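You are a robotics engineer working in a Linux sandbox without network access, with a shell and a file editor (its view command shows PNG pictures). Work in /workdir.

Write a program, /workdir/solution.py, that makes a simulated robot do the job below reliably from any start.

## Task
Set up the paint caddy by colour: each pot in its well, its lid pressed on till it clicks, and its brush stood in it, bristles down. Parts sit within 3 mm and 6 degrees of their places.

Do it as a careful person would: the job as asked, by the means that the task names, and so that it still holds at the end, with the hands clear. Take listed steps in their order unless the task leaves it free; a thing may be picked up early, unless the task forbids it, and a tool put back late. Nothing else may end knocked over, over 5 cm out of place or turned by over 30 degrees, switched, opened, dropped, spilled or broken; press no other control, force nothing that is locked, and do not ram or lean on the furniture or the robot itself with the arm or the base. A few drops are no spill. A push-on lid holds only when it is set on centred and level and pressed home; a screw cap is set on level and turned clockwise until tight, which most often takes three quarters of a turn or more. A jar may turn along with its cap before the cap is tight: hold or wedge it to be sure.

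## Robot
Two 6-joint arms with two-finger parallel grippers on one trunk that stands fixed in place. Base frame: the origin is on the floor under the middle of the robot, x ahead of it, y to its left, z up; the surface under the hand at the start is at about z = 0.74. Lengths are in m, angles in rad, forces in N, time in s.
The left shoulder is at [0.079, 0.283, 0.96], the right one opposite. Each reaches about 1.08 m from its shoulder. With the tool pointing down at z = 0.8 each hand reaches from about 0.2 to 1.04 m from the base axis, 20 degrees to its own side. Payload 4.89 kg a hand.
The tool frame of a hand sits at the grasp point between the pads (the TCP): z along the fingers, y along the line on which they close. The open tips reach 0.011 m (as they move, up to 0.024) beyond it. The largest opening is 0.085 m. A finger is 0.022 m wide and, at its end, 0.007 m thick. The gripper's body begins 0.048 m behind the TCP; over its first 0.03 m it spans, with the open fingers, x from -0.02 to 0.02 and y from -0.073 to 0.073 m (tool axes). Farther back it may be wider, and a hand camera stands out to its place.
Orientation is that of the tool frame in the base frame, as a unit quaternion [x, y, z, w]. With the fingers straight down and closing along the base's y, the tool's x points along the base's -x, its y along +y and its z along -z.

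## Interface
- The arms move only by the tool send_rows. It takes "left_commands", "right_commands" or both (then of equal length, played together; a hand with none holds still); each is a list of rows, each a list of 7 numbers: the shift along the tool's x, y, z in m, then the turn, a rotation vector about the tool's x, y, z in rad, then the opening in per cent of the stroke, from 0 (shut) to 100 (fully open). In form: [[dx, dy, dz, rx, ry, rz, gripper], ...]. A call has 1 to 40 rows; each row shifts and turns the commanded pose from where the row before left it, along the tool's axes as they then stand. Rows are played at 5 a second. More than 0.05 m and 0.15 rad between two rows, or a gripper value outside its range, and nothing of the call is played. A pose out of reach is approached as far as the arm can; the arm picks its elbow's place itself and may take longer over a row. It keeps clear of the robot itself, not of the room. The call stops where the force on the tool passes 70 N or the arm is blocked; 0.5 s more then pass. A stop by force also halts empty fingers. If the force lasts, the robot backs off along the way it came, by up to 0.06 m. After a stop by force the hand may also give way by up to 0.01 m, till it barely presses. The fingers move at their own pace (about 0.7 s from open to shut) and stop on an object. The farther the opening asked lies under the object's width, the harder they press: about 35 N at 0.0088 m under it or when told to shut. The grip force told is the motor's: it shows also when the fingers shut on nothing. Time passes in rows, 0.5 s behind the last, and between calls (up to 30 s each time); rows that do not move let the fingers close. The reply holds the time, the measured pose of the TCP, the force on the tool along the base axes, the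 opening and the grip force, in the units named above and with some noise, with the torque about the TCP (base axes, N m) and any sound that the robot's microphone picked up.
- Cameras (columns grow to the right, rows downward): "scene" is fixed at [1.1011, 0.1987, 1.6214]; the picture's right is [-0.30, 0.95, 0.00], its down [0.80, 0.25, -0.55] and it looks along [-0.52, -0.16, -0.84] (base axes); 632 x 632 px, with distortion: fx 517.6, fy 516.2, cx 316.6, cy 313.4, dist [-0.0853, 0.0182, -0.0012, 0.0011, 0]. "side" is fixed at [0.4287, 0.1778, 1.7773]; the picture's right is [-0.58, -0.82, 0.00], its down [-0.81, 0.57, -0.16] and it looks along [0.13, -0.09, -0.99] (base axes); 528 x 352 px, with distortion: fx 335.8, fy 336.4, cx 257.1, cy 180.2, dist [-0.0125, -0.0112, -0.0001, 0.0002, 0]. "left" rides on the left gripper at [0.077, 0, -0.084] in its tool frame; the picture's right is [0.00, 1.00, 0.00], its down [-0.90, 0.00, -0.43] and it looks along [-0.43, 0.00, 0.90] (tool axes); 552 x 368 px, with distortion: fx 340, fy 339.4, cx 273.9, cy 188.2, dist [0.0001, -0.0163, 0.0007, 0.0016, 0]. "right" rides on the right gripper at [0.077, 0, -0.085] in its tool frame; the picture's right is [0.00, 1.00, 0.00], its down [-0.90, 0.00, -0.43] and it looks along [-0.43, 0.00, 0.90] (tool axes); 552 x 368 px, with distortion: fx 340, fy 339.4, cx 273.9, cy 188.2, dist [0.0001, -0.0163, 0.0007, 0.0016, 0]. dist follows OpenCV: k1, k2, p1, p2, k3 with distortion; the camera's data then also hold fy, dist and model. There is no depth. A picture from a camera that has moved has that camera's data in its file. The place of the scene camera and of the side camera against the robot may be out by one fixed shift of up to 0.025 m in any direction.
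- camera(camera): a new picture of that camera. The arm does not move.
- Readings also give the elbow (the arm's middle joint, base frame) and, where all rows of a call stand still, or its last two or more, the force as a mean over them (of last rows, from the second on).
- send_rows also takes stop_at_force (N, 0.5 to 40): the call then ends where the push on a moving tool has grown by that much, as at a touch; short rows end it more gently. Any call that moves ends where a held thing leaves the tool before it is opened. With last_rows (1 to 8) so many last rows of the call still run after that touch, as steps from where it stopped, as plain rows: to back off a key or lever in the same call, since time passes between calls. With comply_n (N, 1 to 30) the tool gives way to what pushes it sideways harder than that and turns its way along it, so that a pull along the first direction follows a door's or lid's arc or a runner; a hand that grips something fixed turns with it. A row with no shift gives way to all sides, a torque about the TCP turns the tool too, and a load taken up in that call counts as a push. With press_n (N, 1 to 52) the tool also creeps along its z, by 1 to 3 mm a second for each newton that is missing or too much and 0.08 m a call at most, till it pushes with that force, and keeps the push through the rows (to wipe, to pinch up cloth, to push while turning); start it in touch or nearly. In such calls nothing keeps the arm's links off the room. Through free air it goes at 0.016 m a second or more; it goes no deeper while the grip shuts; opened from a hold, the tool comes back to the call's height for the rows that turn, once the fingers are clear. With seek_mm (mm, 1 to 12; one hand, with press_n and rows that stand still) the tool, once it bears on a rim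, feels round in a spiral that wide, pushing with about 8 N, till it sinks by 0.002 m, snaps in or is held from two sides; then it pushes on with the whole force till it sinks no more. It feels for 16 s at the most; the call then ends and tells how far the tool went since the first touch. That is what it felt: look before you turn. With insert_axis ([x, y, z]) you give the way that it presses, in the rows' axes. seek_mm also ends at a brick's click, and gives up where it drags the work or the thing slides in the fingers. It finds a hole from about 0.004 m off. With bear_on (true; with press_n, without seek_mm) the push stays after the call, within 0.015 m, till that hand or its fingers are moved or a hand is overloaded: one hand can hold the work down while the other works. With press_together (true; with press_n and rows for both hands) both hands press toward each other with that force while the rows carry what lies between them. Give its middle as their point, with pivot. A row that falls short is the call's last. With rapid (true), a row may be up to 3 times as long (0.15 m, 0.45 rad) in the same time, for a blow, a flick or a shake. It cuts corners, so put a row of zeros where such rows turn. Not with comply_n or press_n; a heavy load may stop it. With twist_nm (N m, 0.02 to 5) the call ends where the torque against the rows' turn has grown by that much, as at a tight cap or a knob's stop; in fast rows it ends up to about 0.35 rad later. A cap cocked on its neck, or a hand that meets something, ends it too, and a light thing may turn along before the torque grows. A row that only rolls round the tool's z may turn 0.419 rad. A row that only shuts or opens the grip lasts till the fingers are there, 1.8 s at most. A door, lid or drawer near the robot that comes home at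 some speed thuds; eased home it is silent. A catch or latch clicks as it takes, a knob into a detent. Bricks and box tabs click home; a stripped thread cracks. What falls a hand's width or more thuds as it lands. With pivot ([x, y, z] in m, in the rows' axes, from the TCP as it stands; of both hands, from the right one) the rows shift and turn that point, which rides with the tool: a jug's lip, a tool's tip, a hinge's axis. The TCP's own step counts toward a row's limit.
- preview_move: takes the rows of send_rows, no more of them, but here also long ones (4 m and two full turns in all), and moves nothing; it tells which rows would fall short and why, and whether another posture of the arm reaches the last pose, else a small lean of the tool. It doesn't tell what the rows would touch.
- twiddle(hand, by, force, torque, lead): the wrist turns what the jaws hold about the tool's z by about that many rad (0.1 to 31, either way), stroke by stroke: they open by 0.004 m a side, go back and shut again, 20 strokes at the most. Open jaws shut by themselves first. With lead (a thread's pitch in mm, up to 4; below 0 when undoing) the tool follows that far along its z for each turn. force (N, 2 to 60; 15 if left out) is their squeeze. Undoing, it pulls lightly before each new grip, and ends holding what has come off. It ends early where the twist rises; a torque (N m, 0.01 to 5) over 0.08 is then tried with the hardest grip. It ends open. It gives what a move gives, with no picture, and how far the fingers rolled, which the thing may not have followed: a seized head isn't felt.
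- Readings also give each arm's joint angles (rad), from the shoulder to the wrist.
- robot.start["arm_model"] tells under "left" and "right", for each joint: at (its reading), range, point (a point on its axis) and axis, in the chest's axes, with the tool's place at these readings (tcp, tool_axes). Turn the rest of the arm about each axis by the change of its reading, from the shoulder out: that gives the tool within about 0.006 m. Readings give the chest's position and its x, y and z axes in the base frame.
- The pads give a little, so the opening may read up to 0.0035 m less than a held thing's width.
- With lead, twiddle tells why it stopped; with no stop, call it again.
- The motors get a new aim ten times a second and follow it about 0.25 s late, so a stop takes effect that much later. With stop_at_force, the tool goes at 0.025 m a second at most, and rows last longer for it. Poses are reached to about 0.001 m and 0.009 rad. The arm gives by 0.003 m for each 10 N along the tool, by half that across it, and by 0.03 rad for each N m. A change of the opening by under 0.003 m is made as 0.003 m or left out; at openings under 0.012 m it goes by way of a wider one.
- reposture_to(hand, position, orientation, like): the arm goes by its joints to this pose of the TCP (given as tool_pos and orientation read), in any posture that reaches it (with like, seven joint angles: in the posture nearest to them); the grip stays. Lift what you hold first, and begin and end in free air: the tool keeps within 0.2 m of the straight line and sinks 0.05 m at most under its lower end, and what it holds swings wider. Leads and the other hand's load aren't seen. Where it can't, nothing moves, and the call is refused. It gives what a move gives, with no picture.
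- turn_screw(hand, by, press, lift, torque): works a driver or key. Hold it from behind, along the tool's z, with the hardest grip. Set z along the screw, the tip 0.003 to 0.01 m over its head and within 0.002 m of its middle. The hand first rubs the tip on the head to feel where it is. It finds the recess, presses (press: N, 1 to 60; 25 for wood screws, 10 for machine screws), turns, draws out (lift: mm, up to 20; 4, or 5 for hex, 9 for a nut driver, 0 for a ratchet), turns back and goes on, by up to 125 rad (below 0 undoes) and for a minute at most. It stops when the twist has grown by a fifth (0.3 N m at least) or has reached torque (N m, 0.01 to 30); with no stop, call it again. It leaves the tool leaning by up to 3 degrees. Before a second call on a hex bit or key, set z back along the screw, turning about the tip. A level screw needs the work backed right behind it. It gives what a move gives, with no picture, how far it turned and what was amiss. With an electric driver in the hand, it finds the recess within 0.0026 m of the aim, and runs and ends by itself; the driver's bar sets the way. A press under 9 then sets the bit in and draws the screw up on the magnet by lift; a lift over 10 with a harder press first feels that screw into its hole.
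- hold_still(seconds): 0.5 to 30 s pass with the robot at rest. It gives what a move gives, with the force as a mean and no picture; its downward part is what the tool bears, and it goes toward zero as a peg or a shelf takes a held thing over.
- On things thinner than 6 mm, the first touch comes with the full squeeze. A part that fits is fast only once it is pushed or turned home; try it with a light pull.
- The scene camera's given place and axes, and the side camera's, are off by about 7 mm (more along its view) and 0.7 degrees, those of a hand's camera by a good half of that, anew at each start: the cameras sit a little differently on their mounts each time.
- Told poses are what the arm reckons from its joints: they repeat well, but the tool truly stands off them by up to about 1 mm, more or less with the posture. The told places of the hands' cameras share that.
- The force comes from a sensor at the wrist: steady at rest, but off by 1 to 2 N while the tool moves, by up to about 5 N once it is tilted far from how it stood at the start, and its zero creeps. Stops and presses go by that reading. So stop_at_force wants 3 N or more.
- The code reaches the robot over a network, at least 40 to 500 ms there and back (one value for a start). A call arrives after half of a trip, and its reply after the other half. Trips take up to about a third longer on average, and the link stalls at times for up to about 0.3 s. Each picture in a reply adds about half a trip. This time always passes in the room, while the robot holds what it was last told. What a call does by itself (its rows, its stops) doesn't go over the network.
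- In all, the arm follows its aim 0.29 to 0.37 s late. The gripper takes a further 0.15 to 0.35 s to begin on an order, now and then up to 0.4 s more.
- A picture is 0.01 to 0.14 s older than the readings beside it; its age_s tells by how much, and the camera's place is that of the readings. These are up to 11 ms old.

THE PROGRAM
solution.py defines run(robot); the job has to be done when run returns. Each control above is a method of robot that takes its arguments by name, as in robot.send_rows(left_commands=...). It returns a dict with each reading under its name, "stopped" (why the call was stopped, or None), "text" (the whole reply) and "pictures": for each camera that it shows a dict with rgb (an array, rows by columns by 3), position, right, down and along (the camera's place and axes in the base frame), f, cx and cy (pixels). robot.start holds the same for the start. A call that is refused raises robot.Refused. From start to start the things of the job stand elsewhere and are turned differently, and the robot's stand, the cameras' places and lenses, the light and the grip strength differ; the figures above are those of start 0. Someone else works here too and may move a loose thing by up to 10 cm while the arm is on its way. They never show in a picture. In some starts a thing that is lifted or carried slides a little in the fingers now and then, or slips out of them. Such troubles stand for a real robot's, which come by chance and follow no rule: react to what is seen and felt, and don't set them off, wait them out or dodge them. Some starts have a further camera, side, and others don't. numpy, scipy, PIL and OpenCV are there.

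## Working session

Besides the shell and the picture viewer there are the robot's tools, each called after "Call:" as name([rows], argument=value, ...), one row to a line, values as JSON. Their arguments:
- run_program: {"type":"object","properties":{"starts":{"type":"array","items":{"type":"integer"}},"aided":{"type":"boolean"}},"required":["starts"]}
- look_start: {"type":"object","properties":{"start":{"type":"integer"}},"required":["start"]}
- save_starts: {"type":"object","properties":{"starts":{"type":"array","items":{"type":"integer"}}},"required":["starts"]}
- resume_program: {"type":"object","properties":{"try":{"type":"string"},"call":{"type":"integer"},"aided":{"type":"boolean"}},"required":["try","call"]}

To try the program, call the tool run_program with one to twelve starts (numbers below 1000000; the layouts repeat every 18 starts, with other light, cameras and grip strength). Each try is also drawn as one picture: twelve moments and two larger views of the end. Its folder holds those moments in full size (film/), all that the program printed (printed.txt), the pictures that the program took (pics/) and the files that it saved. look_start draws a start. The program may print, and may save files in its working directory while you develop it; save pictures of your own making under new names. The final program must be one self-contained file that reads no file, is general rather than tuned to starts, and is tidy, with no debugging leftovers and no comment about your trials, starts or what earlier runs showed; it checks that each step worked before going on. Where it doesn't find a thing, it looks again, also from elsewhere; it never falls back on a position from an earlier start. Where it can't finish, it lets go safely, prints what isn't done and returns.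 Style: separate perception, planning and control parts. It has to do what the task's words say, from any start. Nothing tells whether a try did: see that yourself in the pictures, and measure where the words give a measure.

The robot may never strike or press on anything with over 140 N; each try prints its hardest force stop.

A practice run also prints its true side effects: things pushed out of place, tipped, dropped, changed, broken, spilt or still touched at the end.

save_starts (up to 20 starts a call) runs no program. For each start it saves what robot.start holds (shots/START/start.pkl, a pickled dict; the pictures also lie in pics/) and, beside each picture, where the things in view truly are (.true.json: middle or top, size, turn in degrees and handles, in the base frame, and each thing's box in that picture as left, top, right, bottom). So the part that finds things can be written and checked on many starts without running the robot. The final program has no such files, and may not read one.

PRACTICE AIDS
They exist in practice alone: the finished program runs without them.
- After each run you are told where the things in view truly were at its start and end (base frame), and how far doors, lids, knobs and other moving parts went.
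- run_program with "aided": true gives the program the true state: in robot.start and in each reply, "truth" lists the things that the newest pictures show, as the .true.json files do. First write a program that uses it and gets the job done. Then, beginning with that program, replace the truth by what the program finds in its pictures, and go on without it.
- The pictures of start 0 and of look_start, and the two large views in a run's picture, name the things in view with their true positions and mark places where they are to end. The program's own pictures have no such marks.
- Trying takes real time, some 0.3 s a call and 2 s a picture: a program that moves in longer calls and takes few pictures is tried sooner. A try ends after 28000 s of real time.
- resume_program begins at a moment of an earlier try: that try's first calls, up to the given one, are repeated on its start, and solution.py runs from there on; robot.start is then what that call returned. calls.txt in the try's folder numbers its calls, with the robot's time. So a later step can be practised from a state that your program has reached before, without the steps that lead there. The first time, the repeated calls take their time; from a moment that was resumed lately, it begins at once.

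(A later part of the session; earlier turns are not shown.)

View /workdir/runs/012_start0/film.png

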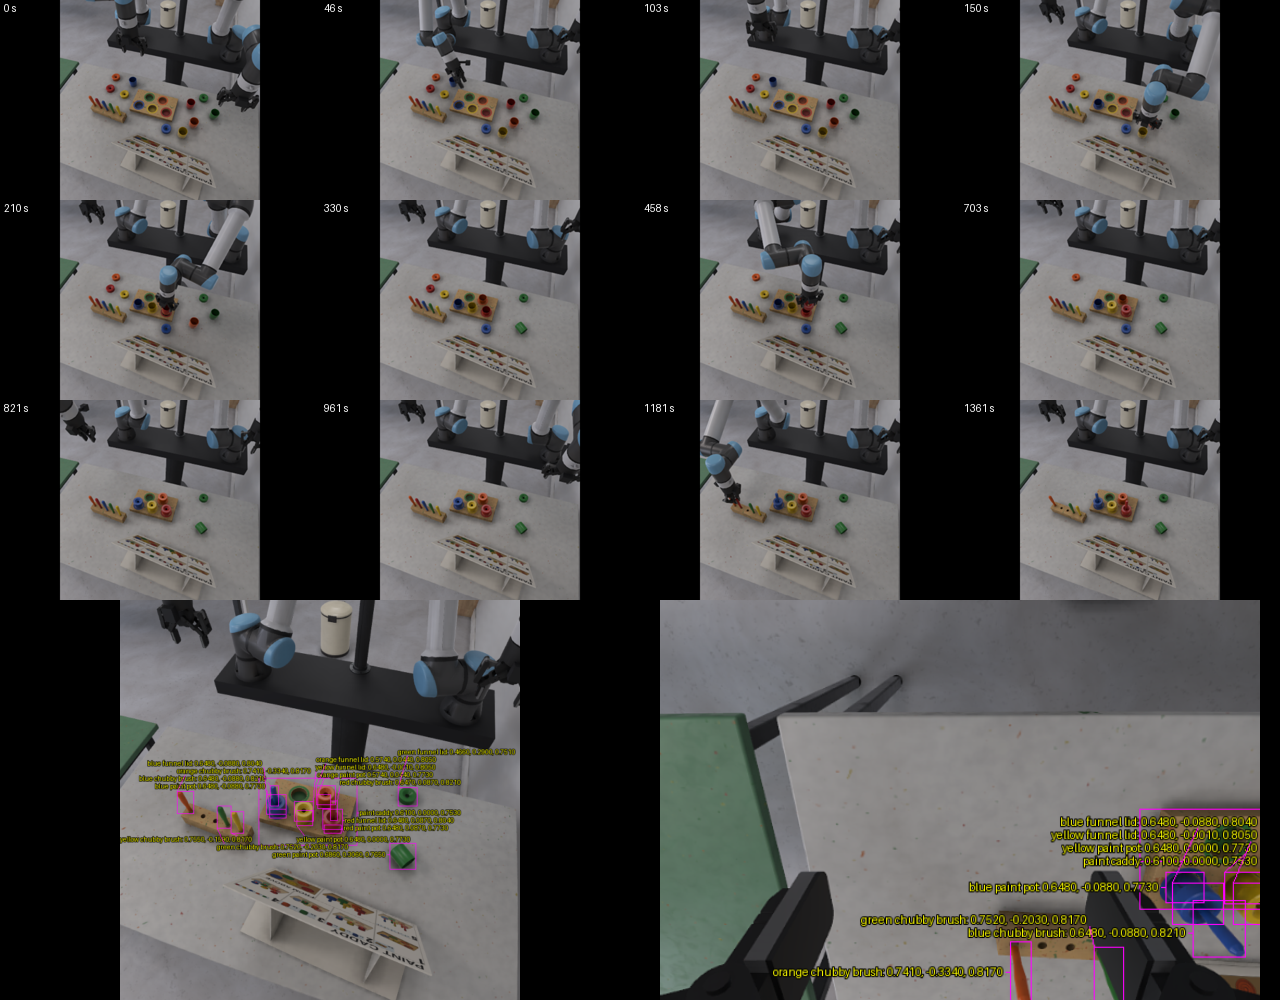

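```bash
cd /workdir; ls; wc -l src/*.py dev/*.py; cat build.sh; cat src/a_model.py
```

```text
build.sh
dev
out
pics
runs
shots
solution.py
src
start0
   201 src/a_model.py
   622 src/b_see.py
   240 src/c_plan.py
   362 src/d_control.py
    30 dev/ba.py
    29 dev/col.py
    17 dev/draw.py
    35 dev/geo.py
    19 dev/grip.py
    60 dev/hooks.py
    21 dev/kin.py
    44 dev/load.py
    10 dev/mont.py
    24 dev/prof.py
    13 dev/summ.py
     9 dev/summ2.py
    27 dev/t1.py
    10 dev/t10.py
    14 dev/t11.py
    12 dev/t12.py
    14 dev/t2.py
    31 dev/t3.py
    17 dev/t4.py
    32 dev/t5.py
    16 dev/t6.py
    23 dev/t7.py
    12 dev/t8.py
    22 dev/t9.py
    18 dev/x1.py
    20 dev/x2.py
    29 dev/x3.py
    28 dev/x4.py
    14 dev/x5.py
    12 dev/x6.py
     8 dev/x7.py
    19 dev/x8.py
    35 dev/xlib.py
  2149 total
#!/bin/bash
cd /workdir
cat src/a_model.py src/b_see.py src/c_plan.py src/d_control.py > solution.py
if [ "$1" = dev ]; then cat dev/hooks.py >> solution.py; fi
python -c "import ast;ast.parse(open('solution.py').read())" && wc -l solution.py
"""Set up the paint caddy by colour: pots into their wells, lids clicked on, brushes stood in.

The file has four parts: the model of the things, perception, planning and control.
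Lengths are in metres, angles in radians, forces in newtons; all places are in the base frame.
"""

from dataclasses import dataclass, field, replace

import cv2
import numpy as np
from scipy.spatial.transform import Rotation

# =============================================================================================
# Model
# =============================================================================================

UP = np.array([0.0, 0.0, 1.0])
TABLE_Z = 0.74
COLOURS = ("red", "yellow", "blue", "orange", "green")

CADDY_HALF_SIZE = (0.135, 0.080)
CADDY_HEIGHT = 0.026
RING_RADIUS = 0.034
RACK_HALF_SIZE = (0.112, 0.021)
RACK_HEIGHT = 0.046
RACK_FLOOR = 0.006


class Trouble(Exception):
    """A step did not go as planned."""


@dataclass(frozen=True, eq=False)
class Shape:
    """A round part. Heights count from its foot along its axis."""

    name: str
    height: float
    radius: float
    profile: tuple      # (radius, height) corners of its coloured outside, from the foot up
    mouth: tuple        # (radius, height, normal of the face round it) of its dark opening
    grip_height: float  # where the pads take it
    seat: float         # height of its foot over the table once it is in place


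POT = Shape("pot", 0.055, 0.025, ((0.0235, 0.0), (0.025, 0.0015), (0.025, 0.055)),
            (0.023, 0.055, (0.0, 1.0)), 0.043, 0.006)
LID = Shape("lid", 0.022, 0.0285, ((0.0285, 0.0), (0.0284, 0.0198), (0.0262, 0.022)),
            (0.007, 0.013, (-0.64, 0.77)), 0.0145, 0.053)
BRUSH = Shape("brush", 0.142, 0.0085,
              ((0.0058, 0.047), (0.0058, 0.078), (0.0083, 0.100), (0.0083, 0.136), (0.0058, 0.142)),
              (), 0.121, 0.009)
STACK = (POT, LID, BRUSH)


@dataclass(frozen=True, eq=False)
class Pose:
    """Place and axes (as columns) of a tool, or arrays of them."""

    position: np.ndarray
    axes: np.ndarray

    def __getitem__(self, index):
        return Pose(self.position[index], self.axes[index])

    def shifted(self, by):
        position = self.position + by
        return Pose(position, np.broadcast_to(self.axes, position.shape + (3,)))

    def turned(self, turn, about):
        return Pose(about + turn @ (self.position - about), turn @ self.axes)

    def to_base(self, points):
        return self.position[..., None, :] + points @ np.swapaxes(self.axes, -1, -2)

    def to_tool(self, points):
        return (points - self.position[..., None, :]) @ self.axes


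@dataclass(frozen=True, eq=False)
class Solid:
    """A box, or a cylinder along its third axis."""

    centre: np.ndarray
    axes: np.ndarray
    half_size: tuple
    cylinder: bool = False

    def distance(self, points):
        local = np.abs((points - self.centre) @ self.axes)
        if self.cylinder:
            local = np.stack([norm(local[..., :2]), local[..., 2]], axis=-1)
        beyond = local - self.half_size
        return norm(np.maximum(beyond, 0)) + np.minimum(beyond.max(axis=-1), 0)


@dataclass(frozen=True, eq=False)
class Part:
    """A pot, lid or brush somewhere."""

    shape: Shape
    colour: str
    foot: np.ndarray
    axis: np.ndarray = field(default_factory=UP.copy)

    def __str__(self):
        return f"{self.colour} {self.shape.name}"

    @property
    def key(self):
        return self.shape, self.colour

    @property
    def middle(self):
        return self.at(self.shape.height / 2)

    @property
    def tilt(self):
        return angle_between(self.axis, UP)

    @property
    def solid(self):
        return Solid(self.middle, turn_onto(UP, self.axis),
                     (self.shape.radius, self.shape.height / 2), cylinder=True)

    def at(self, height):
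        return self.foot + height * self.axis

    def carried(self, start, end):
        """Where the part gets to when a tool that holds it goes from start to end."""
        turn = end.axes @ start.axes.T
        return replace(self, foot=end.position + turn @ (self.foot - start.position),
                       axis=turn @ self.axis)


def dot(a, b):
    return np.sum(a * b, axis=-1)


def norm(v):
    return np.linalg.norm(v, axis=-1)


def unit(v):
    return v / (norm(v)[..., None] + 1e-12)


def level(v):
    return v * [1.0, 1.0, 0.0]


def angle_between(a, b):
    return np.arccos(np.clip(dot(a, b), -1.0, 1.0))


def wrapped(angle):
    return (angle + np.pi) % (2 * np.pi) - np.pi


def turn_by(vector):
    return Rotation.from_rotvec(vector).as_matrix()


def vector_of(turn):
    return Rotation.from_matrix(turn).as_rotvec()


def turn_onto(a, b):
    """The least turn that takes direction a to direction b."""
    about = np.cross(a, b)
    if norm(about) < 1e-9:
        about = np.cross(a, [1.0, 0.0, 0.0])
    return turn_by(unit(about) * angle_between(a, b))


def circle(count):
    """Unit vectors evenly round the vertical."""
    angles = np.arange(count) * 2 * np.pi / count
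    return np.stack([np.cos(angles), np.sin(angles), np.zeros(count)], axis=-1)


def grid(*ranges):
    return np.stack(np.meshgrid(*ranges, indexing="ij"), axis=-1).reshape(-1, len(ranges))


def block_round(points, half_size, height):
    """A box on the table, centred on some points and lying along them."""
    spread = level(points - points.mean(axis=0))
    along = np.linalg.svd(spread)[2][0]
    axes = np.column_stack([along, np.cross(UP, along), UP])
    local = points @ axes
    centre = level(axes @ (local.min(axis=0) + local.max(axis=0)) / 2)
    return Solid(centre + (TABLE_Z + height / 2) * UP, axes, (*half_size, height / 2))


def tip_depth(width):
    """How far the finger tips reach beyond the TCP at an opening."""
    link = 0.057
    sine = 0.652 - (0.085 - width) / (2 * link)
    return 0.011 + link * (np.sqrt(1 - sine ** 2) - np.sqrt(1 - 0.652 ** 2))
```

```bash
cd /workdir; cat src/b_see.py
```

```text
# =============================================================================================
# Perception
# =============================================================================================

WOOD, PLAIN, HIDDEN = 5, 6, 7
HUES = {"red": (-20, 7), "orange": (7, 25), "yellow": (41, 70), "green": (90, 165),
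        "blue": (200, 250)}
PAINT = {"red": (0.96, 0.19, 0.19), "orange": (1.17, 0.42, 0.16), "yellow": (1.2, 0.98, 0.2),
         "green": (0.24, 0.7, 0.28), "blue": (0.22, 0.43, 1.03)}


def finger_corners(tool, width):
    tip, half = tip_depth(width), width / 2
    pad = grid((-0.014, 0.014), (half - 0.003, half + 0.015), (tip - 0.04, tip + 0.004))
    link = grid((-0.02, 0.02), (half - 0.003, half + 0.04), (tip - 0.065, tip - 0.032))
    return [tool.to_base(box * [1, side, 1]) for box in (pad, link) for side in (-1, 1)]


def part_corners(part):
    rim = (part.shape.radius + 0.001) * circle(16) @ turn_onto(UP, part.axis).T
    return np.vstack([part.foot + rim, part.at(part.shape.height) + rim])


class View:
    """A hand camera's picture, white-balanced and sorted into colours."""

    def __init__(self, picture, tool, width, mount, white=None):
        self.tool, self.width = tool, width
        self.focal = np.array([picture["f"], picture.get("fy", picture["f"])])
        self.centre = np.array([picture["cx"], picture["cy"]])
        self.distortion = np.array(picture.get("dist", np.zeros(5)), float)
        u, _, vt = np.linalg.svd(np.array([picture[k] for k in ("right", "down", "along")]).T)
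        self.told = Pose(np.array(picture["position"], float), u @ vt)
        self.remount(mount)

        rgb = picture["rgb"].astype(np.float32)
        self.white = self._white(rgb, white)
        self.rgb = cv2.GaussianBlur(rgb, (0, 0), 0.6) / self.white
        self.brightness = self.rgb.max(axis=2)
        self.labels = self._labels()

    def remount(self, mount):
        """Correct the told camera pose by a shift and a turn in its own axes."""
        self.eye = self.told.position + self.told.axes @ mount[:3]
        self.axes = self.told.axes @ turn_by(mount[3:])

    @staticmethod
    def _white(rgb, before):
        pixels = rgb[::4, ::4].reshape(-1, 3)
        top = pixels.max(axis=1)
        grey = pixels[(pixels.min(axis=1) > 0.78 * top) & (top > 70)]
        if before is None:
            return np.median(grey if len(grey) else pixels, axis=0)
        if len(grey) < 0.2 * len(pixels):
            return before
        return before * np.median(grey / before)

    def _labels(self):
        hue, saturation, value = cv2.split(
            cv2.cvtColor(cv2.GaussianBlur(self.rgb, (0, 0), 0.6), cv2.COLOR_RGB2HSV))
        hue = np.where(hue > 300, hue - 360, hue)
        labels = np.full(hue.shape, PLAIN, np.uint8)
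        labels[self._cover(finger_corners(self.tool, self.width))] = HIDDEN
        tinted = (saturation > 0.25) & (saturation * value > 0.06)
        labels[tinted & (hue > 25) & (hue < 45)] = WOOD
        for index, colour in enumerate(COLOURS):
            low, high = HUES[colour]
            least = 0.47 if colour == "yellow" else 0.33
            labels[tinted & (hue > low) & (hue <= high) & (saturation > least)] = index
        return labels

    def _cover(self, bodies):
        """The pixels that some convex bodies cover."""
        mask = np.zeros(self.brightness.shape, np.uint8)
        for corners in bodies:
            cv2.fillConvexPoly(mask, cv2.convexHull(self.project(corners).astype(np.int32)), 1)
        return mask > 0

    def hide(self, part):
        self.labels[self._cover([part_corners(part)])] = HIDDEN

    def share_in_sight(self, poses, points, width, held):
        """The share of some points that this camera would see from each of several tool poses.

        held is what the fingers hold, placed as if the tool stood where it did for this picture.
        """
        bodies = finger_corners(self.tool, width) + ([part_corners(held)] if held else [])
        clear = ~self._cover(bodies)
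        return self._lookup(clear, self.tool.to_base(poses.to_tool(points)), False).mean(axis=-1)

    def project(self, points):
        local = (points - self.eye) @ self.axes
        flat = np.clip(local[..., :2] / np.maximum(local[..., 2:], 1e-3), -1.5, 1.5)
        x, y = flat[..., 0], flat[..., 1]
        k1, k2, p1, p2, k3 = self.distortion
        r2 = x * x + y * y
        scale = 1 + r2 * (k1 + r2 * (k2 + r2 * k3))
        bent = np.stack([x * scale + 2 * p1 * x * y + p2 * (r2 + 2 * x * x),
                         y * scale + 2 * p2 * x * y + p1 * (r2 + 2 * y * y)], axis=-1)
        return bent * self.focal + self.centre

    def rays(self, pixels):
        matrix = np.eye(3)
        matrix[[0, 1], [0, 1]], matrix[:2, 2] = self.focal, self.centre
        flat = cv2.undistortPoints(np.asarray(pixels, float).reshape(-1, 1, 2), matrix,
                                   self.distortion).reshape(-1, 2)
        return unit(np.c_[flat, np.ones(len(flat))] @ self.axes.T)

    def onto_height(self, pixels, z):
        rays = self.rays(pixels)
        return self.eye + rays * ((z - self.eye[2]) / np.minimum(rays[:, 2:], -0.05))

    def pixel_size(self, points):
        """Metres for each pixel at these points."""
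        return np.maximum((points - self.eye) @ self.axes[:, 2], 1e-3) / self.focal[0]

    def _lookup(self, image, points, outside):
        column, row = np.moveaxis(np.rint(self.project(points)).astype(int), -1, 0)
        height, width = image.shape
        inside = (column > 0) & (column < width - 1) & (row > 0) & (row < height - 1)
        return np.where(inside, image[row.clip(0, height - 1), column.clip(0, width - 1)], outside)

    def labels_at(self, points):
        return self._lookup(self.labels, points, HIDDEN)

    def brightness_at(self, points):
        return self._lookup(self.brightness, points, 0.0)

    def rgb_at(self, points):
        pixels = self.project(points).astype(np.float32)
        return cv2.remap(self.rgb, pixels[..., 0], pixels[..., 1], cv2.INTER_CUBIC,
                         borderMode=cv2.BORDER_REPLICATE)

    def blobs(self, colour, least=60):
        """The pixels (column, row) of each patch of a colour."""
        mask = (self.labels == COLOURS.index(colour)).astype(np.uint8)
        mask = cv2.morphologyEx(mask, cv2.MORPH_OPEN, np.ones((3, 3), np.uint8))
        count, numbers, stats, _ = cv2.connectedComponentsWithStats(mask)
        return [np.argwhere(numbers == n)[:, ::-1] for n in range(1, count)
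                if stats[n, cv2.CC_STAT_AREA] >= least]


# ---- edges ----------------------------------------------------------------------------------

@dataclass
class Edges:
    """Points where a picture should show an edge, and the way across it, outward."""

    points: np.ndarray
    across: np.ndarray
    valid: np.ndarray


def _edges(eye, points, tangents, outward, valid):
    across = unit(np.cross(points - eye, tangents))
    return Edges(points, across * np.sign(dot(across, outward))[..., None], valid)


def _eye_frame(feet, axes, eye):
    """The eye's height and distance from each axis, and directions round it from the eye's side."""
    height = dot(eye - feet, axes)
    sideways = eye - feet - height[:, None] * axes + 1e-7 * np.cross(axes, [0.3, 0.9, 0.1])
    toward = unit(sideways)
    beside = np.cross(axes, toward)

    def directions(azimuths):
        cos, sin = np.cos(azimuths)[..., None], np.sin(azimuths)[..., None]
        return (cos * toward[:, None] + sin * beside[:, None],
                cos * beside[:, None] - sin * toward[:, None])

    return height[:, None], norm(sideways)[:, None], directions


def outline_edges(shape, feet, axes, eye, count):
    """The silhouette of a shape in each of several poses."""
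    height, distance, directions = _eye_frame(feet, axes, eye)
    foot, axis = feet[:, None], axes[:, None]
    corners = np.array(shape.profile)
    slopes = unit(np.diff(corners, axis=0))
    normals = np.vstack([(0, -1), slopes[:, ::-1] * (1, -1), (0, 1)])
    pieces = []

    for (r, h), below, above in zip(corners, normals[:-1], normals[1:]):
        steps = max(8, int(count * np.sqrt(r / 0.025)))
        azimuths = (np.arange(steps)[None] + 0.5) * 2 * np.pi / steps
        radial, tangent = directions(azimuths)
        facing = [n[0] * (distance * np.cos(azimuths) - r) + n[1] * (height - h) > 0
                  for n in (below, above)]
        outward = (below + above)[0] * radial + (below + above)[1] * axis
        pieces.append((foot + r * radial + h * axis, tangent, outward, facing[0] != facing[1]))

    for start, end, slope, n in zip(corners[:-1], corners[1:], slopes, normals[1:-1]):
        steps = int(norm(end - start) * count / 0.2)
        if steps:
            r, h = (start + np.outer((np.arange(steps) + 0.5) / steps, end - start)).T
            cosine = (n[0] * r - n[1] * (height - h)) / (n[0] * distance)
            for side in (-1, 1):
                radial, _ = directions(side * np.arccos(np.clip(cosine, -1, 1)))
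                pieces.append((foot + r[:, None] * radial + h[:, None] * axis,
                               slope[0] * radial + slope[1] * axis,
                               n[0] * radial + n[1] * axis, np.abs(cosine) < 1))
    return _edges(eye, *(np.concatenate(column, axis=1) for column in zip(*pieces)))


def mouth_edges(shape, feet, axes, eye, count):
    """The rim of a shape's dark opening in each of several poses."""
    height, distance, directions = _eye_frame(feet, axes, eye)
    r, h, n = shape.mouth
    azimuths = (np.arange(count)[None] + 0.5) * 2 * np.pi / count
    radial, tangent = directions(azimuths)
    facing = n[0] * (distance * np.cos(azimuths) - r) + n[1] * (height - h)
    return _edges(eye, feet[:, None] + r * radial + h * axes[:, None], tangent, radial,
                  facing > 0.05 * np.hypot(height, distance))


def ring_edges(centre, eye, radius=RING_RADIUS, count=48):
    radial = circle(count)[None]
    return _edges(eye, centre + radius * radial, np.cross(UP, radial), radial,
                  np.ones((1, count), bool))


def trace(view, edges, colour, reach, kind):
    """Seek the real edge up to reach pixels across each expected one.

    kind is "outline" (the colour ends), "ring" (it gives way to wood) or "mouth" (dark to light).
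    Gives the points and directions where one was found, how many metres outward it lies,
    and how many points were in view.
    """
    points, across = edges.points[edges.valid], edges.across[edges.valid]
    if not len(points):
        return points, across, np.zeros(0), 0
    step, gap = 0.5, 4
    offsets = np.arange(-reach - gap * step, reach + (gap + 0.5) * step, step)
    size = view.pixel_size(points)
    lines = points[:, None] + (offsets * size[:, None])[..., None] * across[:, None]
    rgb, labels = view.rgb_at(lines), view.labels_at(lines)
    change = rgb[:, gap + 2:2 - gap] - rgb[:, gap - 2:-gap - 2]
    inner, outer = labels[:, :-2 * gap], labels[:, 2 * gap:]
    index = COLOURS.index(colour)
    favour = 1.0
    if kind == "mouth":
        strength, allowed = change.sum(axis=2) / np.sqrt(3), (inner != HIDDEN) & (outer != HIDDEN)
        favour = np.where(labels[:, 2 * gap + 2:] == index, 6.0, 1.0)
    elif kind == "ring":
        strength, allowed = norm(change), (inner == index) & (outer == WOOD)
    else:
        off_colour = norm(unit(rgb) - unit(np.array(PAINT[colour])))
        fades = off_colour[:, 2 * gap:] - off_colour[:, :-2 * gap] > 0.06
        strength = norm(change)
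        allowed = fades & (inner != HIDDEN) & (outer != index) & (outer != HIDDEN)

    before, here, after = strength[:, :-2], strength[:, 1:-1], strength[:, 2:]
    peaks = (here >= before) & (here > after) & (here > 0.045) & allowed[:, 1:-1]
    nearness = favour / (1 + (offsets[gap + 1:-gap - 1] / reach) ** 2)
    best = np.arange(len(points)), np.argmax(peaks * here * nearness, axis=1)
    between = 0.5 * (before - after)[best] / np.minimum((before - 2 * here + after)[best], -1e-9)
    distance = (offsets[gap + 1 + best[1]] + step * between) * size
    middle = len(offsets) // 2
    in_view = np.all(labels[:, middle - gap:middle + gap + 1] != HIDDEN, axis=1)
    found = peaks[best] & in_view
    return points[found], across[found], distance[found], int(in_view.sum())


def robust_step(jacobian, misfit, spread, so_far, tolerance):
    """Least-squares step that ignores outliers; misfits are in pixels, spread is the prior's."""
    step, weights = np.zeros(len(spread)), np.ones(len(misfit))
    prior = 0.3 / np.asarray(spread) ** 2
    for _ in range(8):
        weighted = jacobian.T * weights
        step = np.linalg.solve(weighted @ jacobian + np.diag(prior),
                               weighted @ misfit - prior * so_far)
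        weights = 1 / (1 + ((misfit - jacobian @ step) / tolerance) ** 2) ** 2
    return step, misfit - jacobian @ step


# ---- pots, lids and brushes -----------------------------------------------------------------

FARTHEST_SHIFT = 0.14

# How freely a fit may shift a part along three axes and turn it about them.
STANDING = (0.01, 0.01, 0.0003, 1e-6, 1e-6, 1e-6)
SLIDING = (0.003, 0.003, 0.01, 0.003, 1e-6, 1e-6)
IN_GRIP = (0.003, 0.003, 0.01, 0.003, 0.2, 1e-6)
ANY_POSE = (0.01, 0.01, 0.01, 0.2, 0.2, 0.2)


@dataclass
class Sighting:
    """A fitted part, and the shares of its outline and its mouth that the pictures confirm."""

    part: Part
    outline: float
    mouth: float

    @property
    def score(self):
        return self.outline + self.mouth


def fit_part(views, part, spread, axes=np.eye(3), reaches=(6, 4, 2.5, 2.5)):
    """Move a part onto its edges; spread says how freely it shifts and turns about the axes."""
    kinds = [("outline", outline_edges, 1.0)] + [("mouth", mouth_edges, 1.5)] * bool(part.shape.mouth)
    so_far = np.zeros(6)
    for reach in reaches:
        pivot = part.at(part.shape.grip_height)
        rows, misfits, origins, in_view = [], [], [], {"outline": 0, "mouth": 0}
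        for view in views:
            for kind, expected, weight in kinds:
                edges = expected(part.shape, part.foot[None], part.axis[None], view.eye, 48)
                points, across, distance, count = trace(view, edges, part.colour, reach, kind)
                scale = weight / view.pixel_size(points)
                rows.append(np.c_[across @ axes, np.cross(points - pivot, across) @ axes]
                            * scale[:, None])
                misfits.append(distance * scale)
                origins += [kind] * len(points)
                in_view[kind] += count
        step, left = robust_step(np.vstack(rows), np.concatenate(misfits), spread, so_far,
                                 0.4 * reach)
        so_far += step
        turn = turn_by(axes @ step[3:])
        part = replace(part, foot=pivot + axes @ step[:3] + turn @ (part.foot - pivot),
                       axis=turn @ part.axis)
    tolerance = max(1.5, 0.0007 / views[0].pixel_size(part.middle))
    confirmed = np.array(origins, str)[np.abs(left) < tolerance]
    return Sighting(part, *(np.sum(confirmed == kind) / max(in_view[kind], 30 * len(views))
                            for kind in ("outline", "mouth")))


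def likeness(view, shape, colour, feet, axes):
    """How well the picture agrees with each of several poses of a part, up to 1."""
    index = COLOURS.index(colour)

    def agreement(edges, agrees):
        margin = np.maximum(0.0025, 2.2 * view.pixel_size(edges.points))[..., None] * edges.across
        inner, outer = edges.points - margin, edges.points + margin
        seen = edges.valid & (view.labels_at(inner) != HIDDEN) & (view.labels_at(outer) != HIDDEN)
        return (np.sum(seen * agrees(inner, outer), axis=1)
                / np.maximum(seen.sum(axis=1), 0.6 * edges.valid.sum(axis=1) + 1))

    def colour_ends(inner, outer):
        return (view.labels_at(inner) == index) * 1.0 - (view.labels_at(outer) == index)

    def darker_inside(inner, outer):
        inside = view.brightness_at(inner)
        return (view.brightness_at(outer) > 1.25 * inside) & (inside < 0.7 * max(PAINT[colour]))

    score = agreement(outline_edges(shape, feet, axes, view.eye, 14), colour_ends)
    if shape.mouth:
        mouth = agreement(mouth_edges(shape, feet, axes, view.eye, 16), darker_inside)
        score += (mouth - score) * (0.6 if shape is POT else 0.35)
    return score


def mouth_darkness(view, part):
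    """Brightness of a part's opening, as a share of that of its colour in full light."""
    radius, height, _ = part.shape.mouth
    spots = part.at(height) + 0.5 * radius * circle(8) @ turn_onto(UP, part.axis).T
    return np.median(view.brightness_at(spots)) / max(PAINT[part.colour])


def convincing(view, sighting, stacked=False):
    """Whether the picture really shows the part; stacked, it partly merges with its own colour."""
    part = sighting.part
    least = {POT: 0.25, LID: 0.75, BRUSH: 0.7}[part.shape] * (0.45 if stacked else 1)
    if sighting.outline < least:
        return False
    return part.shape is BRUSH or (sighting.mouth > 0.68 and mouth_darkness(view, part) < 0.5)


def find_upright(view, shape, colour, z, near=None, stacked=False):
    """Sightings of an upright part with its foot at height z, the best first."""
    found = []
    sighted_at = z + (shape.mouth[1] if shape.mouth else shape.grip_height)
    cell = 0.002 if shape is BRUSH else 0.003
    for pixels in view.blobs(colour):
        places = view.onto_height(pixels[::max(1, len(pixels) // 3000)], sighted_at)[:, :2]
        if near is not None:
            places = places[norm(places - near[:2]) < FARTHEST_SHIFT]
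        places = np.unique(np.rint(places / cell), axis=0) * cell
        if not 12 < len(places) < 5000:
            continue
        feet = np.c_[places, np.full(len(places), z)]
        score = likeness(view, shape, colour, feet, np.tile(UP, (len(feet), 1)))
        for _ in range(3 if stacked else 1):
            if score.max() > (0.3 if stacked else 0.4 if shape is BRUSH else 0.6):
                foot = feet[score.argmax()]
                sighting = fit_part([view], Part(shape, colour, foot), STANDING)
                if convincing(view, sighting, stacked):
                    found.append(sighting)
                score[norm(feet - foot) < 0.005] = 0
    return sorted(found, key=lambda sighting: -sighting.score)


def find_held(view, expected):
    """The part between the pads, which may have slid or pivoted there, or None."""
    shape, tool = expected.shape, view.tool
    pivot = expected.at(shape.grip_height)
    options = grid(np.arange(-0.012, 0.013, 0.002), np.arange(-0.012, 0.025, 0.002),
                   np.arange(-0.6, 0.61, 0.03 if shape is BRUSH else 0.1))
    axes = turn_by(options[:, 2:] * tool.axes[:, 1]) @ expected.axis
    feet = pivot + options[:, :2] @ tool.axes[:, ::2].T - shape.grip_height * axes
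    score = likeness(view, shape, expected.colour, feet, axes)
    best = np.argmax(score - norm(options * (6, 3, 0.15)))
    free = fit_part([view], replace(expected, foot=feet[best], axis=axes[best]), IN_GRIP, tool.axes)
    if angle_between(free.part.axis, expected.axis) < 0.04:
        foot = free.part.at(shape.grip_height) - shape.grip_height * expected.axis
        free = fit_part([view], replace(expected, foot=foot), SLIDING, tool.axes, (2.5, 2.5))
    return free.part if free.score > (0.5 if shape is BRUSH else 0.9) else None


# ---- the caddy ------------------------------------------------------------------------------

def ring_maps(view, z, cell=0.003):
    """For each colour, how much each place at height z looks like the middle of its ring."""
    xs, ys = np.arange(0.3, 1.15, cell), np.arange(-0.6, 0.6, cell)
    places = grid(xs, ys, [z]).reshape(len(xs), len(ys), 3)
    labels = view.labels_at(places)
    offsets = np.arange(-15, 16) * cell
    radius = np.hypot(*np.meshgrid(offsets, offsets))

    def share(label, low, high):
        band = ((radius > low) & (radius < high)).astype(np.float32)
        return cv2.filter2D((labels == label).astype(np.float32), -1, band / band.sum())

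    wood = share(WOOD, RING_RADIUS + 0.002, RING_RADIUS + 0.008)
    return places, {colour: wood * share(index, RING_RADIUS - 0.007, RING_RADIUS - 0.001)
                    for index, colour in enumerate(COLOURS)}


def find_wells(views, z):
    """The middle of each colour's ring, where one shows clearly."""
    wells, best = {}, dict.fromkeys(COLOURS, 0.5)
    for view in views:
        places, maps = ring_maps(view, z)
        for colour, scores in maps.items():
            if scores.max() > best[colour]:
                best[colour] = scores.max()
                wells[colour] = places.reshape(-1, 3)[scores.argmax()]
    return wells


def fit_ring(view, centre, colour):
    """The exact middle of a ring that lies near centre, or None."""
    for reach in (8, 4, 2.5):
        points, across, distance, _ = trace(view, ring_edges(centre, view.eye), colour, reach, "ring")
        size = view.pixel_size(points)
        step, left = robust_step(across[:, :2] / size[:, None], distance / size, (0.01, 0.01),
                                 np.zeros(2), 0.4 * reach)
        centre = centre + np.r_[step, 0]
    return centre if np.sum(np.abs(left) < 1.5) > 28 else None


def move_rigidly(wells, seen):
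    """All wells moved along with the ones that were seen, or None if those disagree."""
    old, new = (np.array([source[colour] for colour in seen]) for source in (wells, seen))
    a, b = level(old - old.mean(axis=0)), level(new - new.mean(axis=0))
    turn = turn_by(np.arctan2(np.cross(a, b)[:, 2].sum(), dot(a, b).sum() + 1e-9) * UP)
    if norm(a @ turn.T - b).max() > 0.004:
        return None
    shift = level(new.mean(axis=0) - turn @ old.mean(axis=0))
    return {colour: turn @ well + shift for colour, well in wells.items()}


def calibrate(views, wells):
    """Fit a hand camera's mount and the wells together to the rings, seen from several sides.

    Gives the mount, the wells, and for each view the share of the rings' edges that it confirms.
    """
    spread = np.r_[[0.008] * 3, [0.008] * 3, 0.005, [0.02] * 10, 0.0003]
    values = np.zeros(len(spread))
    for reach in (14, 10, 6, 4, 2.5, 2.5):
        rows, misfits, origins, in_view = [], [], [], np.zeros(len(views))
        for number, view in enumerate(views):
            view.remount(values[:6])
            for index, colour in enumerate(COLOURS):
                own = slice(7 + 2 * index, 9 + 2 * index)
                centre = wells[colour] + np.r_[values[own], values[6]]
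                edges = ring_edges(centre, view.eye, RING_RADIUS + values[-1])
                points, across, distance, count = trace(view, edges, colour, reach, "ring")
                row = np.zeros((len(points), len(spread)))
                row[:, :3] = -across @ view.axes
                row[:, 3:6] = -np.cross(points - view.eye, across) @ view.axes
                row[:, 6], row[:, own] = across[:, 2], across[:, :2]
                row[:, -1] = dot(across, points - centre) / RING_RADIUS
                size = view.pixel_size(points)
                rows.append(row / size[:, None])
                misfits.append(distance / size)
                origins += [number] * len(points)
                in_view[number] += count
        step, left = robust_step(np.vstack(rows), np.concatenate(misfits), spread, values,
                                 0.4 * reach)
        values += step
    confirmed = np.bincount(np.array(origins, int)[np.abs(left) < 1], minlength=len(views))
    fitted = {colour: wells[colour] + np.r_[values[7 + 2 * index:9 + 2 * index], values[6]]
              for index, colour in enumerate(COLOURS)}
    return values[:6], fitted, confirmed / np.maximum(in_view, 60)


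# ---- the instruction card -------------------------------------------------------------------

def triangulate_marks(first, second):
    """Places of the distinct marks that two pictures share."""
    sift = cv2.SIFT_create(contrastThreshold=0.02)
    features = [sift.detectAndCompute((view.rgb.mean(axis=2) * 170).clip(0, 255).astype(np.uint8),
                                      (view.labels != HIDDEN).astype(np.uint8))
                for view in (first, second)]
    (marks_a, codes_a), (marks_b, codes_b) = features
    if min(len(marks_a), len(marks_b)) < 2:
        return np.zeros((0, 3))
    pairs = [best for best, other in cv2.BFMatcher().knnMatch(codes_a, codes_b, k=2)
             if best.distance < 0.8 * other.distance]
    if not pairs:
        return np.zeros((0, 3))
    a = first.rays([marks_a[pair.queryIdx].pt for pair in pairs])
    b = second.rays([marks_b[pair.trainIdx].pt for pair in pairs])
    base, normal = second.eye - first.eye, np.cross(a, b)
    range_a = dot(np.cross(base, b), normal) / (dot(normal, normal) + 1e-12)
    meet = (np.abs(dot(base, unit(normal))) < 0.003) & (range_a > 0.12) & (range_a < 1.0)
    return (first.eye + a * range_a[:, None])[meet]


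def find_card(marks):
    """A box whose face is the largest steep one that looks toward the robot, or None."""
    marks = marks[(marks[:, 2] > TABLE_Z + 0.02) & (np.abs(marks[:, 1]) < 0.65) & (marks[:, 0] < 1.4)]
    if len(marks) < 12:
        return None
    a, b, c = marks[np.random.default_rng(0).integers(len(marks), size=(3, 2000))]
    normals = unit(np.cross(b - a, c - a))
    normals *= -np.sign(normals[:, :1])
    on_face = np.abs(marks @ normals.T - dot(a, normals)) < 0.007
    steep = (normals[:, 0] < -0.6) & (normals[:, 2] > -0.1)
    face = marks[on_face[:, np.argmax(on_face.sum(axis=0) * steep)]]
    if len(face) < 12:
        return None
    normal = np.linalg.svd(face - face.mean(axis=0), full_matrices=False)[2][2]
    normal *= -np.sign(normal[0])
    across = unit(np.cross(UP, normal))
    axes = np.column_stack([across, np.cross(normal, across), normal])
    low, high = np.percentile(face @ axes, (1, 99), axis=0)
    front = face.mean(axis=0) @ normal + 0.003
    low, high = np.r_[low[:2] - (0.025, 0.1), front - 0.2], np.r_[high[:2] + (0.025, 0.1), front]
    return Solid(axes @ (low + high) / 2, axes, tuple((high - low) / 2))


# ---- what stands where ----------------------------------------------------------------------

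class Scene:
    """What is known of the things on the table."""

    def __init__(self):
        self.loose = {}
        self.placed = set()
        self.wells = {}
        self.rack = self.card = None

    @property
    def caddy(self):
        return block_round(np.array(list(self.wells.values())), CADDY_HALF_SIZE, CADDY_HEIGHT)

    def goal(self, shape, colour):
        return Part(shape, colour, level(self.wells[colour]) + (TABLE_Z + shape.seat) * UP)

    def top_shape(self, colour):
        """The uppermost part that is in place in a well, or None."""
        return next((shape for shape in STACK[::-1] if (shape, colour) in self.placed), None)

    def fixtures(self):
        caddy = self.caddy if len(self.wells) == len(COLOURS) else None
        return [solid for solid in (caddy, self.rack, self.card) if solid]

    def solids(self, without=None):
        parts = list(self.loose.values()) + [self.goal(*key) for key in self.placed]
        return [part.solid for part in parts if part.key != without] + self.fixtures()

    def find_loose(self, views, shape, colour, near=None):
        """A part that stands on the table or in the rack, where most views agree on it, or None."""
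        z = TABLE_Z + RACK_FLOOR * (shape is BRUSH)
        taken = [solid for solid in self.fixtures() if shape is not BRUSH or solid is not self.rack]
        found = [sighting for view in views for sighting in find_upright(view, shape, colour, z, near)
                 if all(solid.distance(sighting.part.at(0.01)) > 0 for solid in taken)]
        if not found:
            return None
        feet = np.array([sighting.part.foot for sighting in found])
        weights = np.array([sighting.score ** 4 for sighting in found])
        support = (norm(feet[:, None] - feet) < 0.02) * weights
        group = support[np.argmax(support.sum(axis=1))]
        return Part(shape, colour, group @ feet / group.sum())

    def note_loose(self, views, keys, anywhere=False):
        """Update these loose parts; gives the keys of the ones that were seen."""
        seen = set()
        for key in keys:
            near = None if anywhere or key not in self.loose else self.loose[key].foot
            part = self.find_loose(views, *key, near)
            if part:
                self.loose[key] = part
                seen.add(key)
        racked = [self.loose[key].foot for key in seen if key[0] is BRUSH]
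        if len(racked) == len(COLOURS):
            self.rack = block_round(np.array(racked), RACK_HALF_SIZE, RACK_HEIGHT)
        return seen

    def note_caddy(self, view):
        """Follow the caddy by its empty rings, pots and lids; gives the middles that were seen."""
        rings = find_wells([view], TABLE_Z + CADDY_HEIGHT)
        seen = {}
        for colour, well in self.wells.items():
            shape = self.top_shape(colour)
            if shape is None and colour in rings:
                seen[colour] = fit_ring(view, rings[colour], colour)
            elif shape is not None:
                found = find_upright(view, shape, colour, TABLE_Z + shape.seat, well, stacked=True)
                seen[colour] = found[0].part.foot if found else None
        seen = {colour: middle for colour, middle in seen.items() if middle is not None}
        subsets = [seen] + [{c: seen[c] for c in seen if c != odd} for odd in seen if len(seen) > 2]
        for subset in filter(None, subsets):
            moved = move_rigidly(self.wells, subset)
            if moved:
                self.wells = moved
                return subset
        return {}
```

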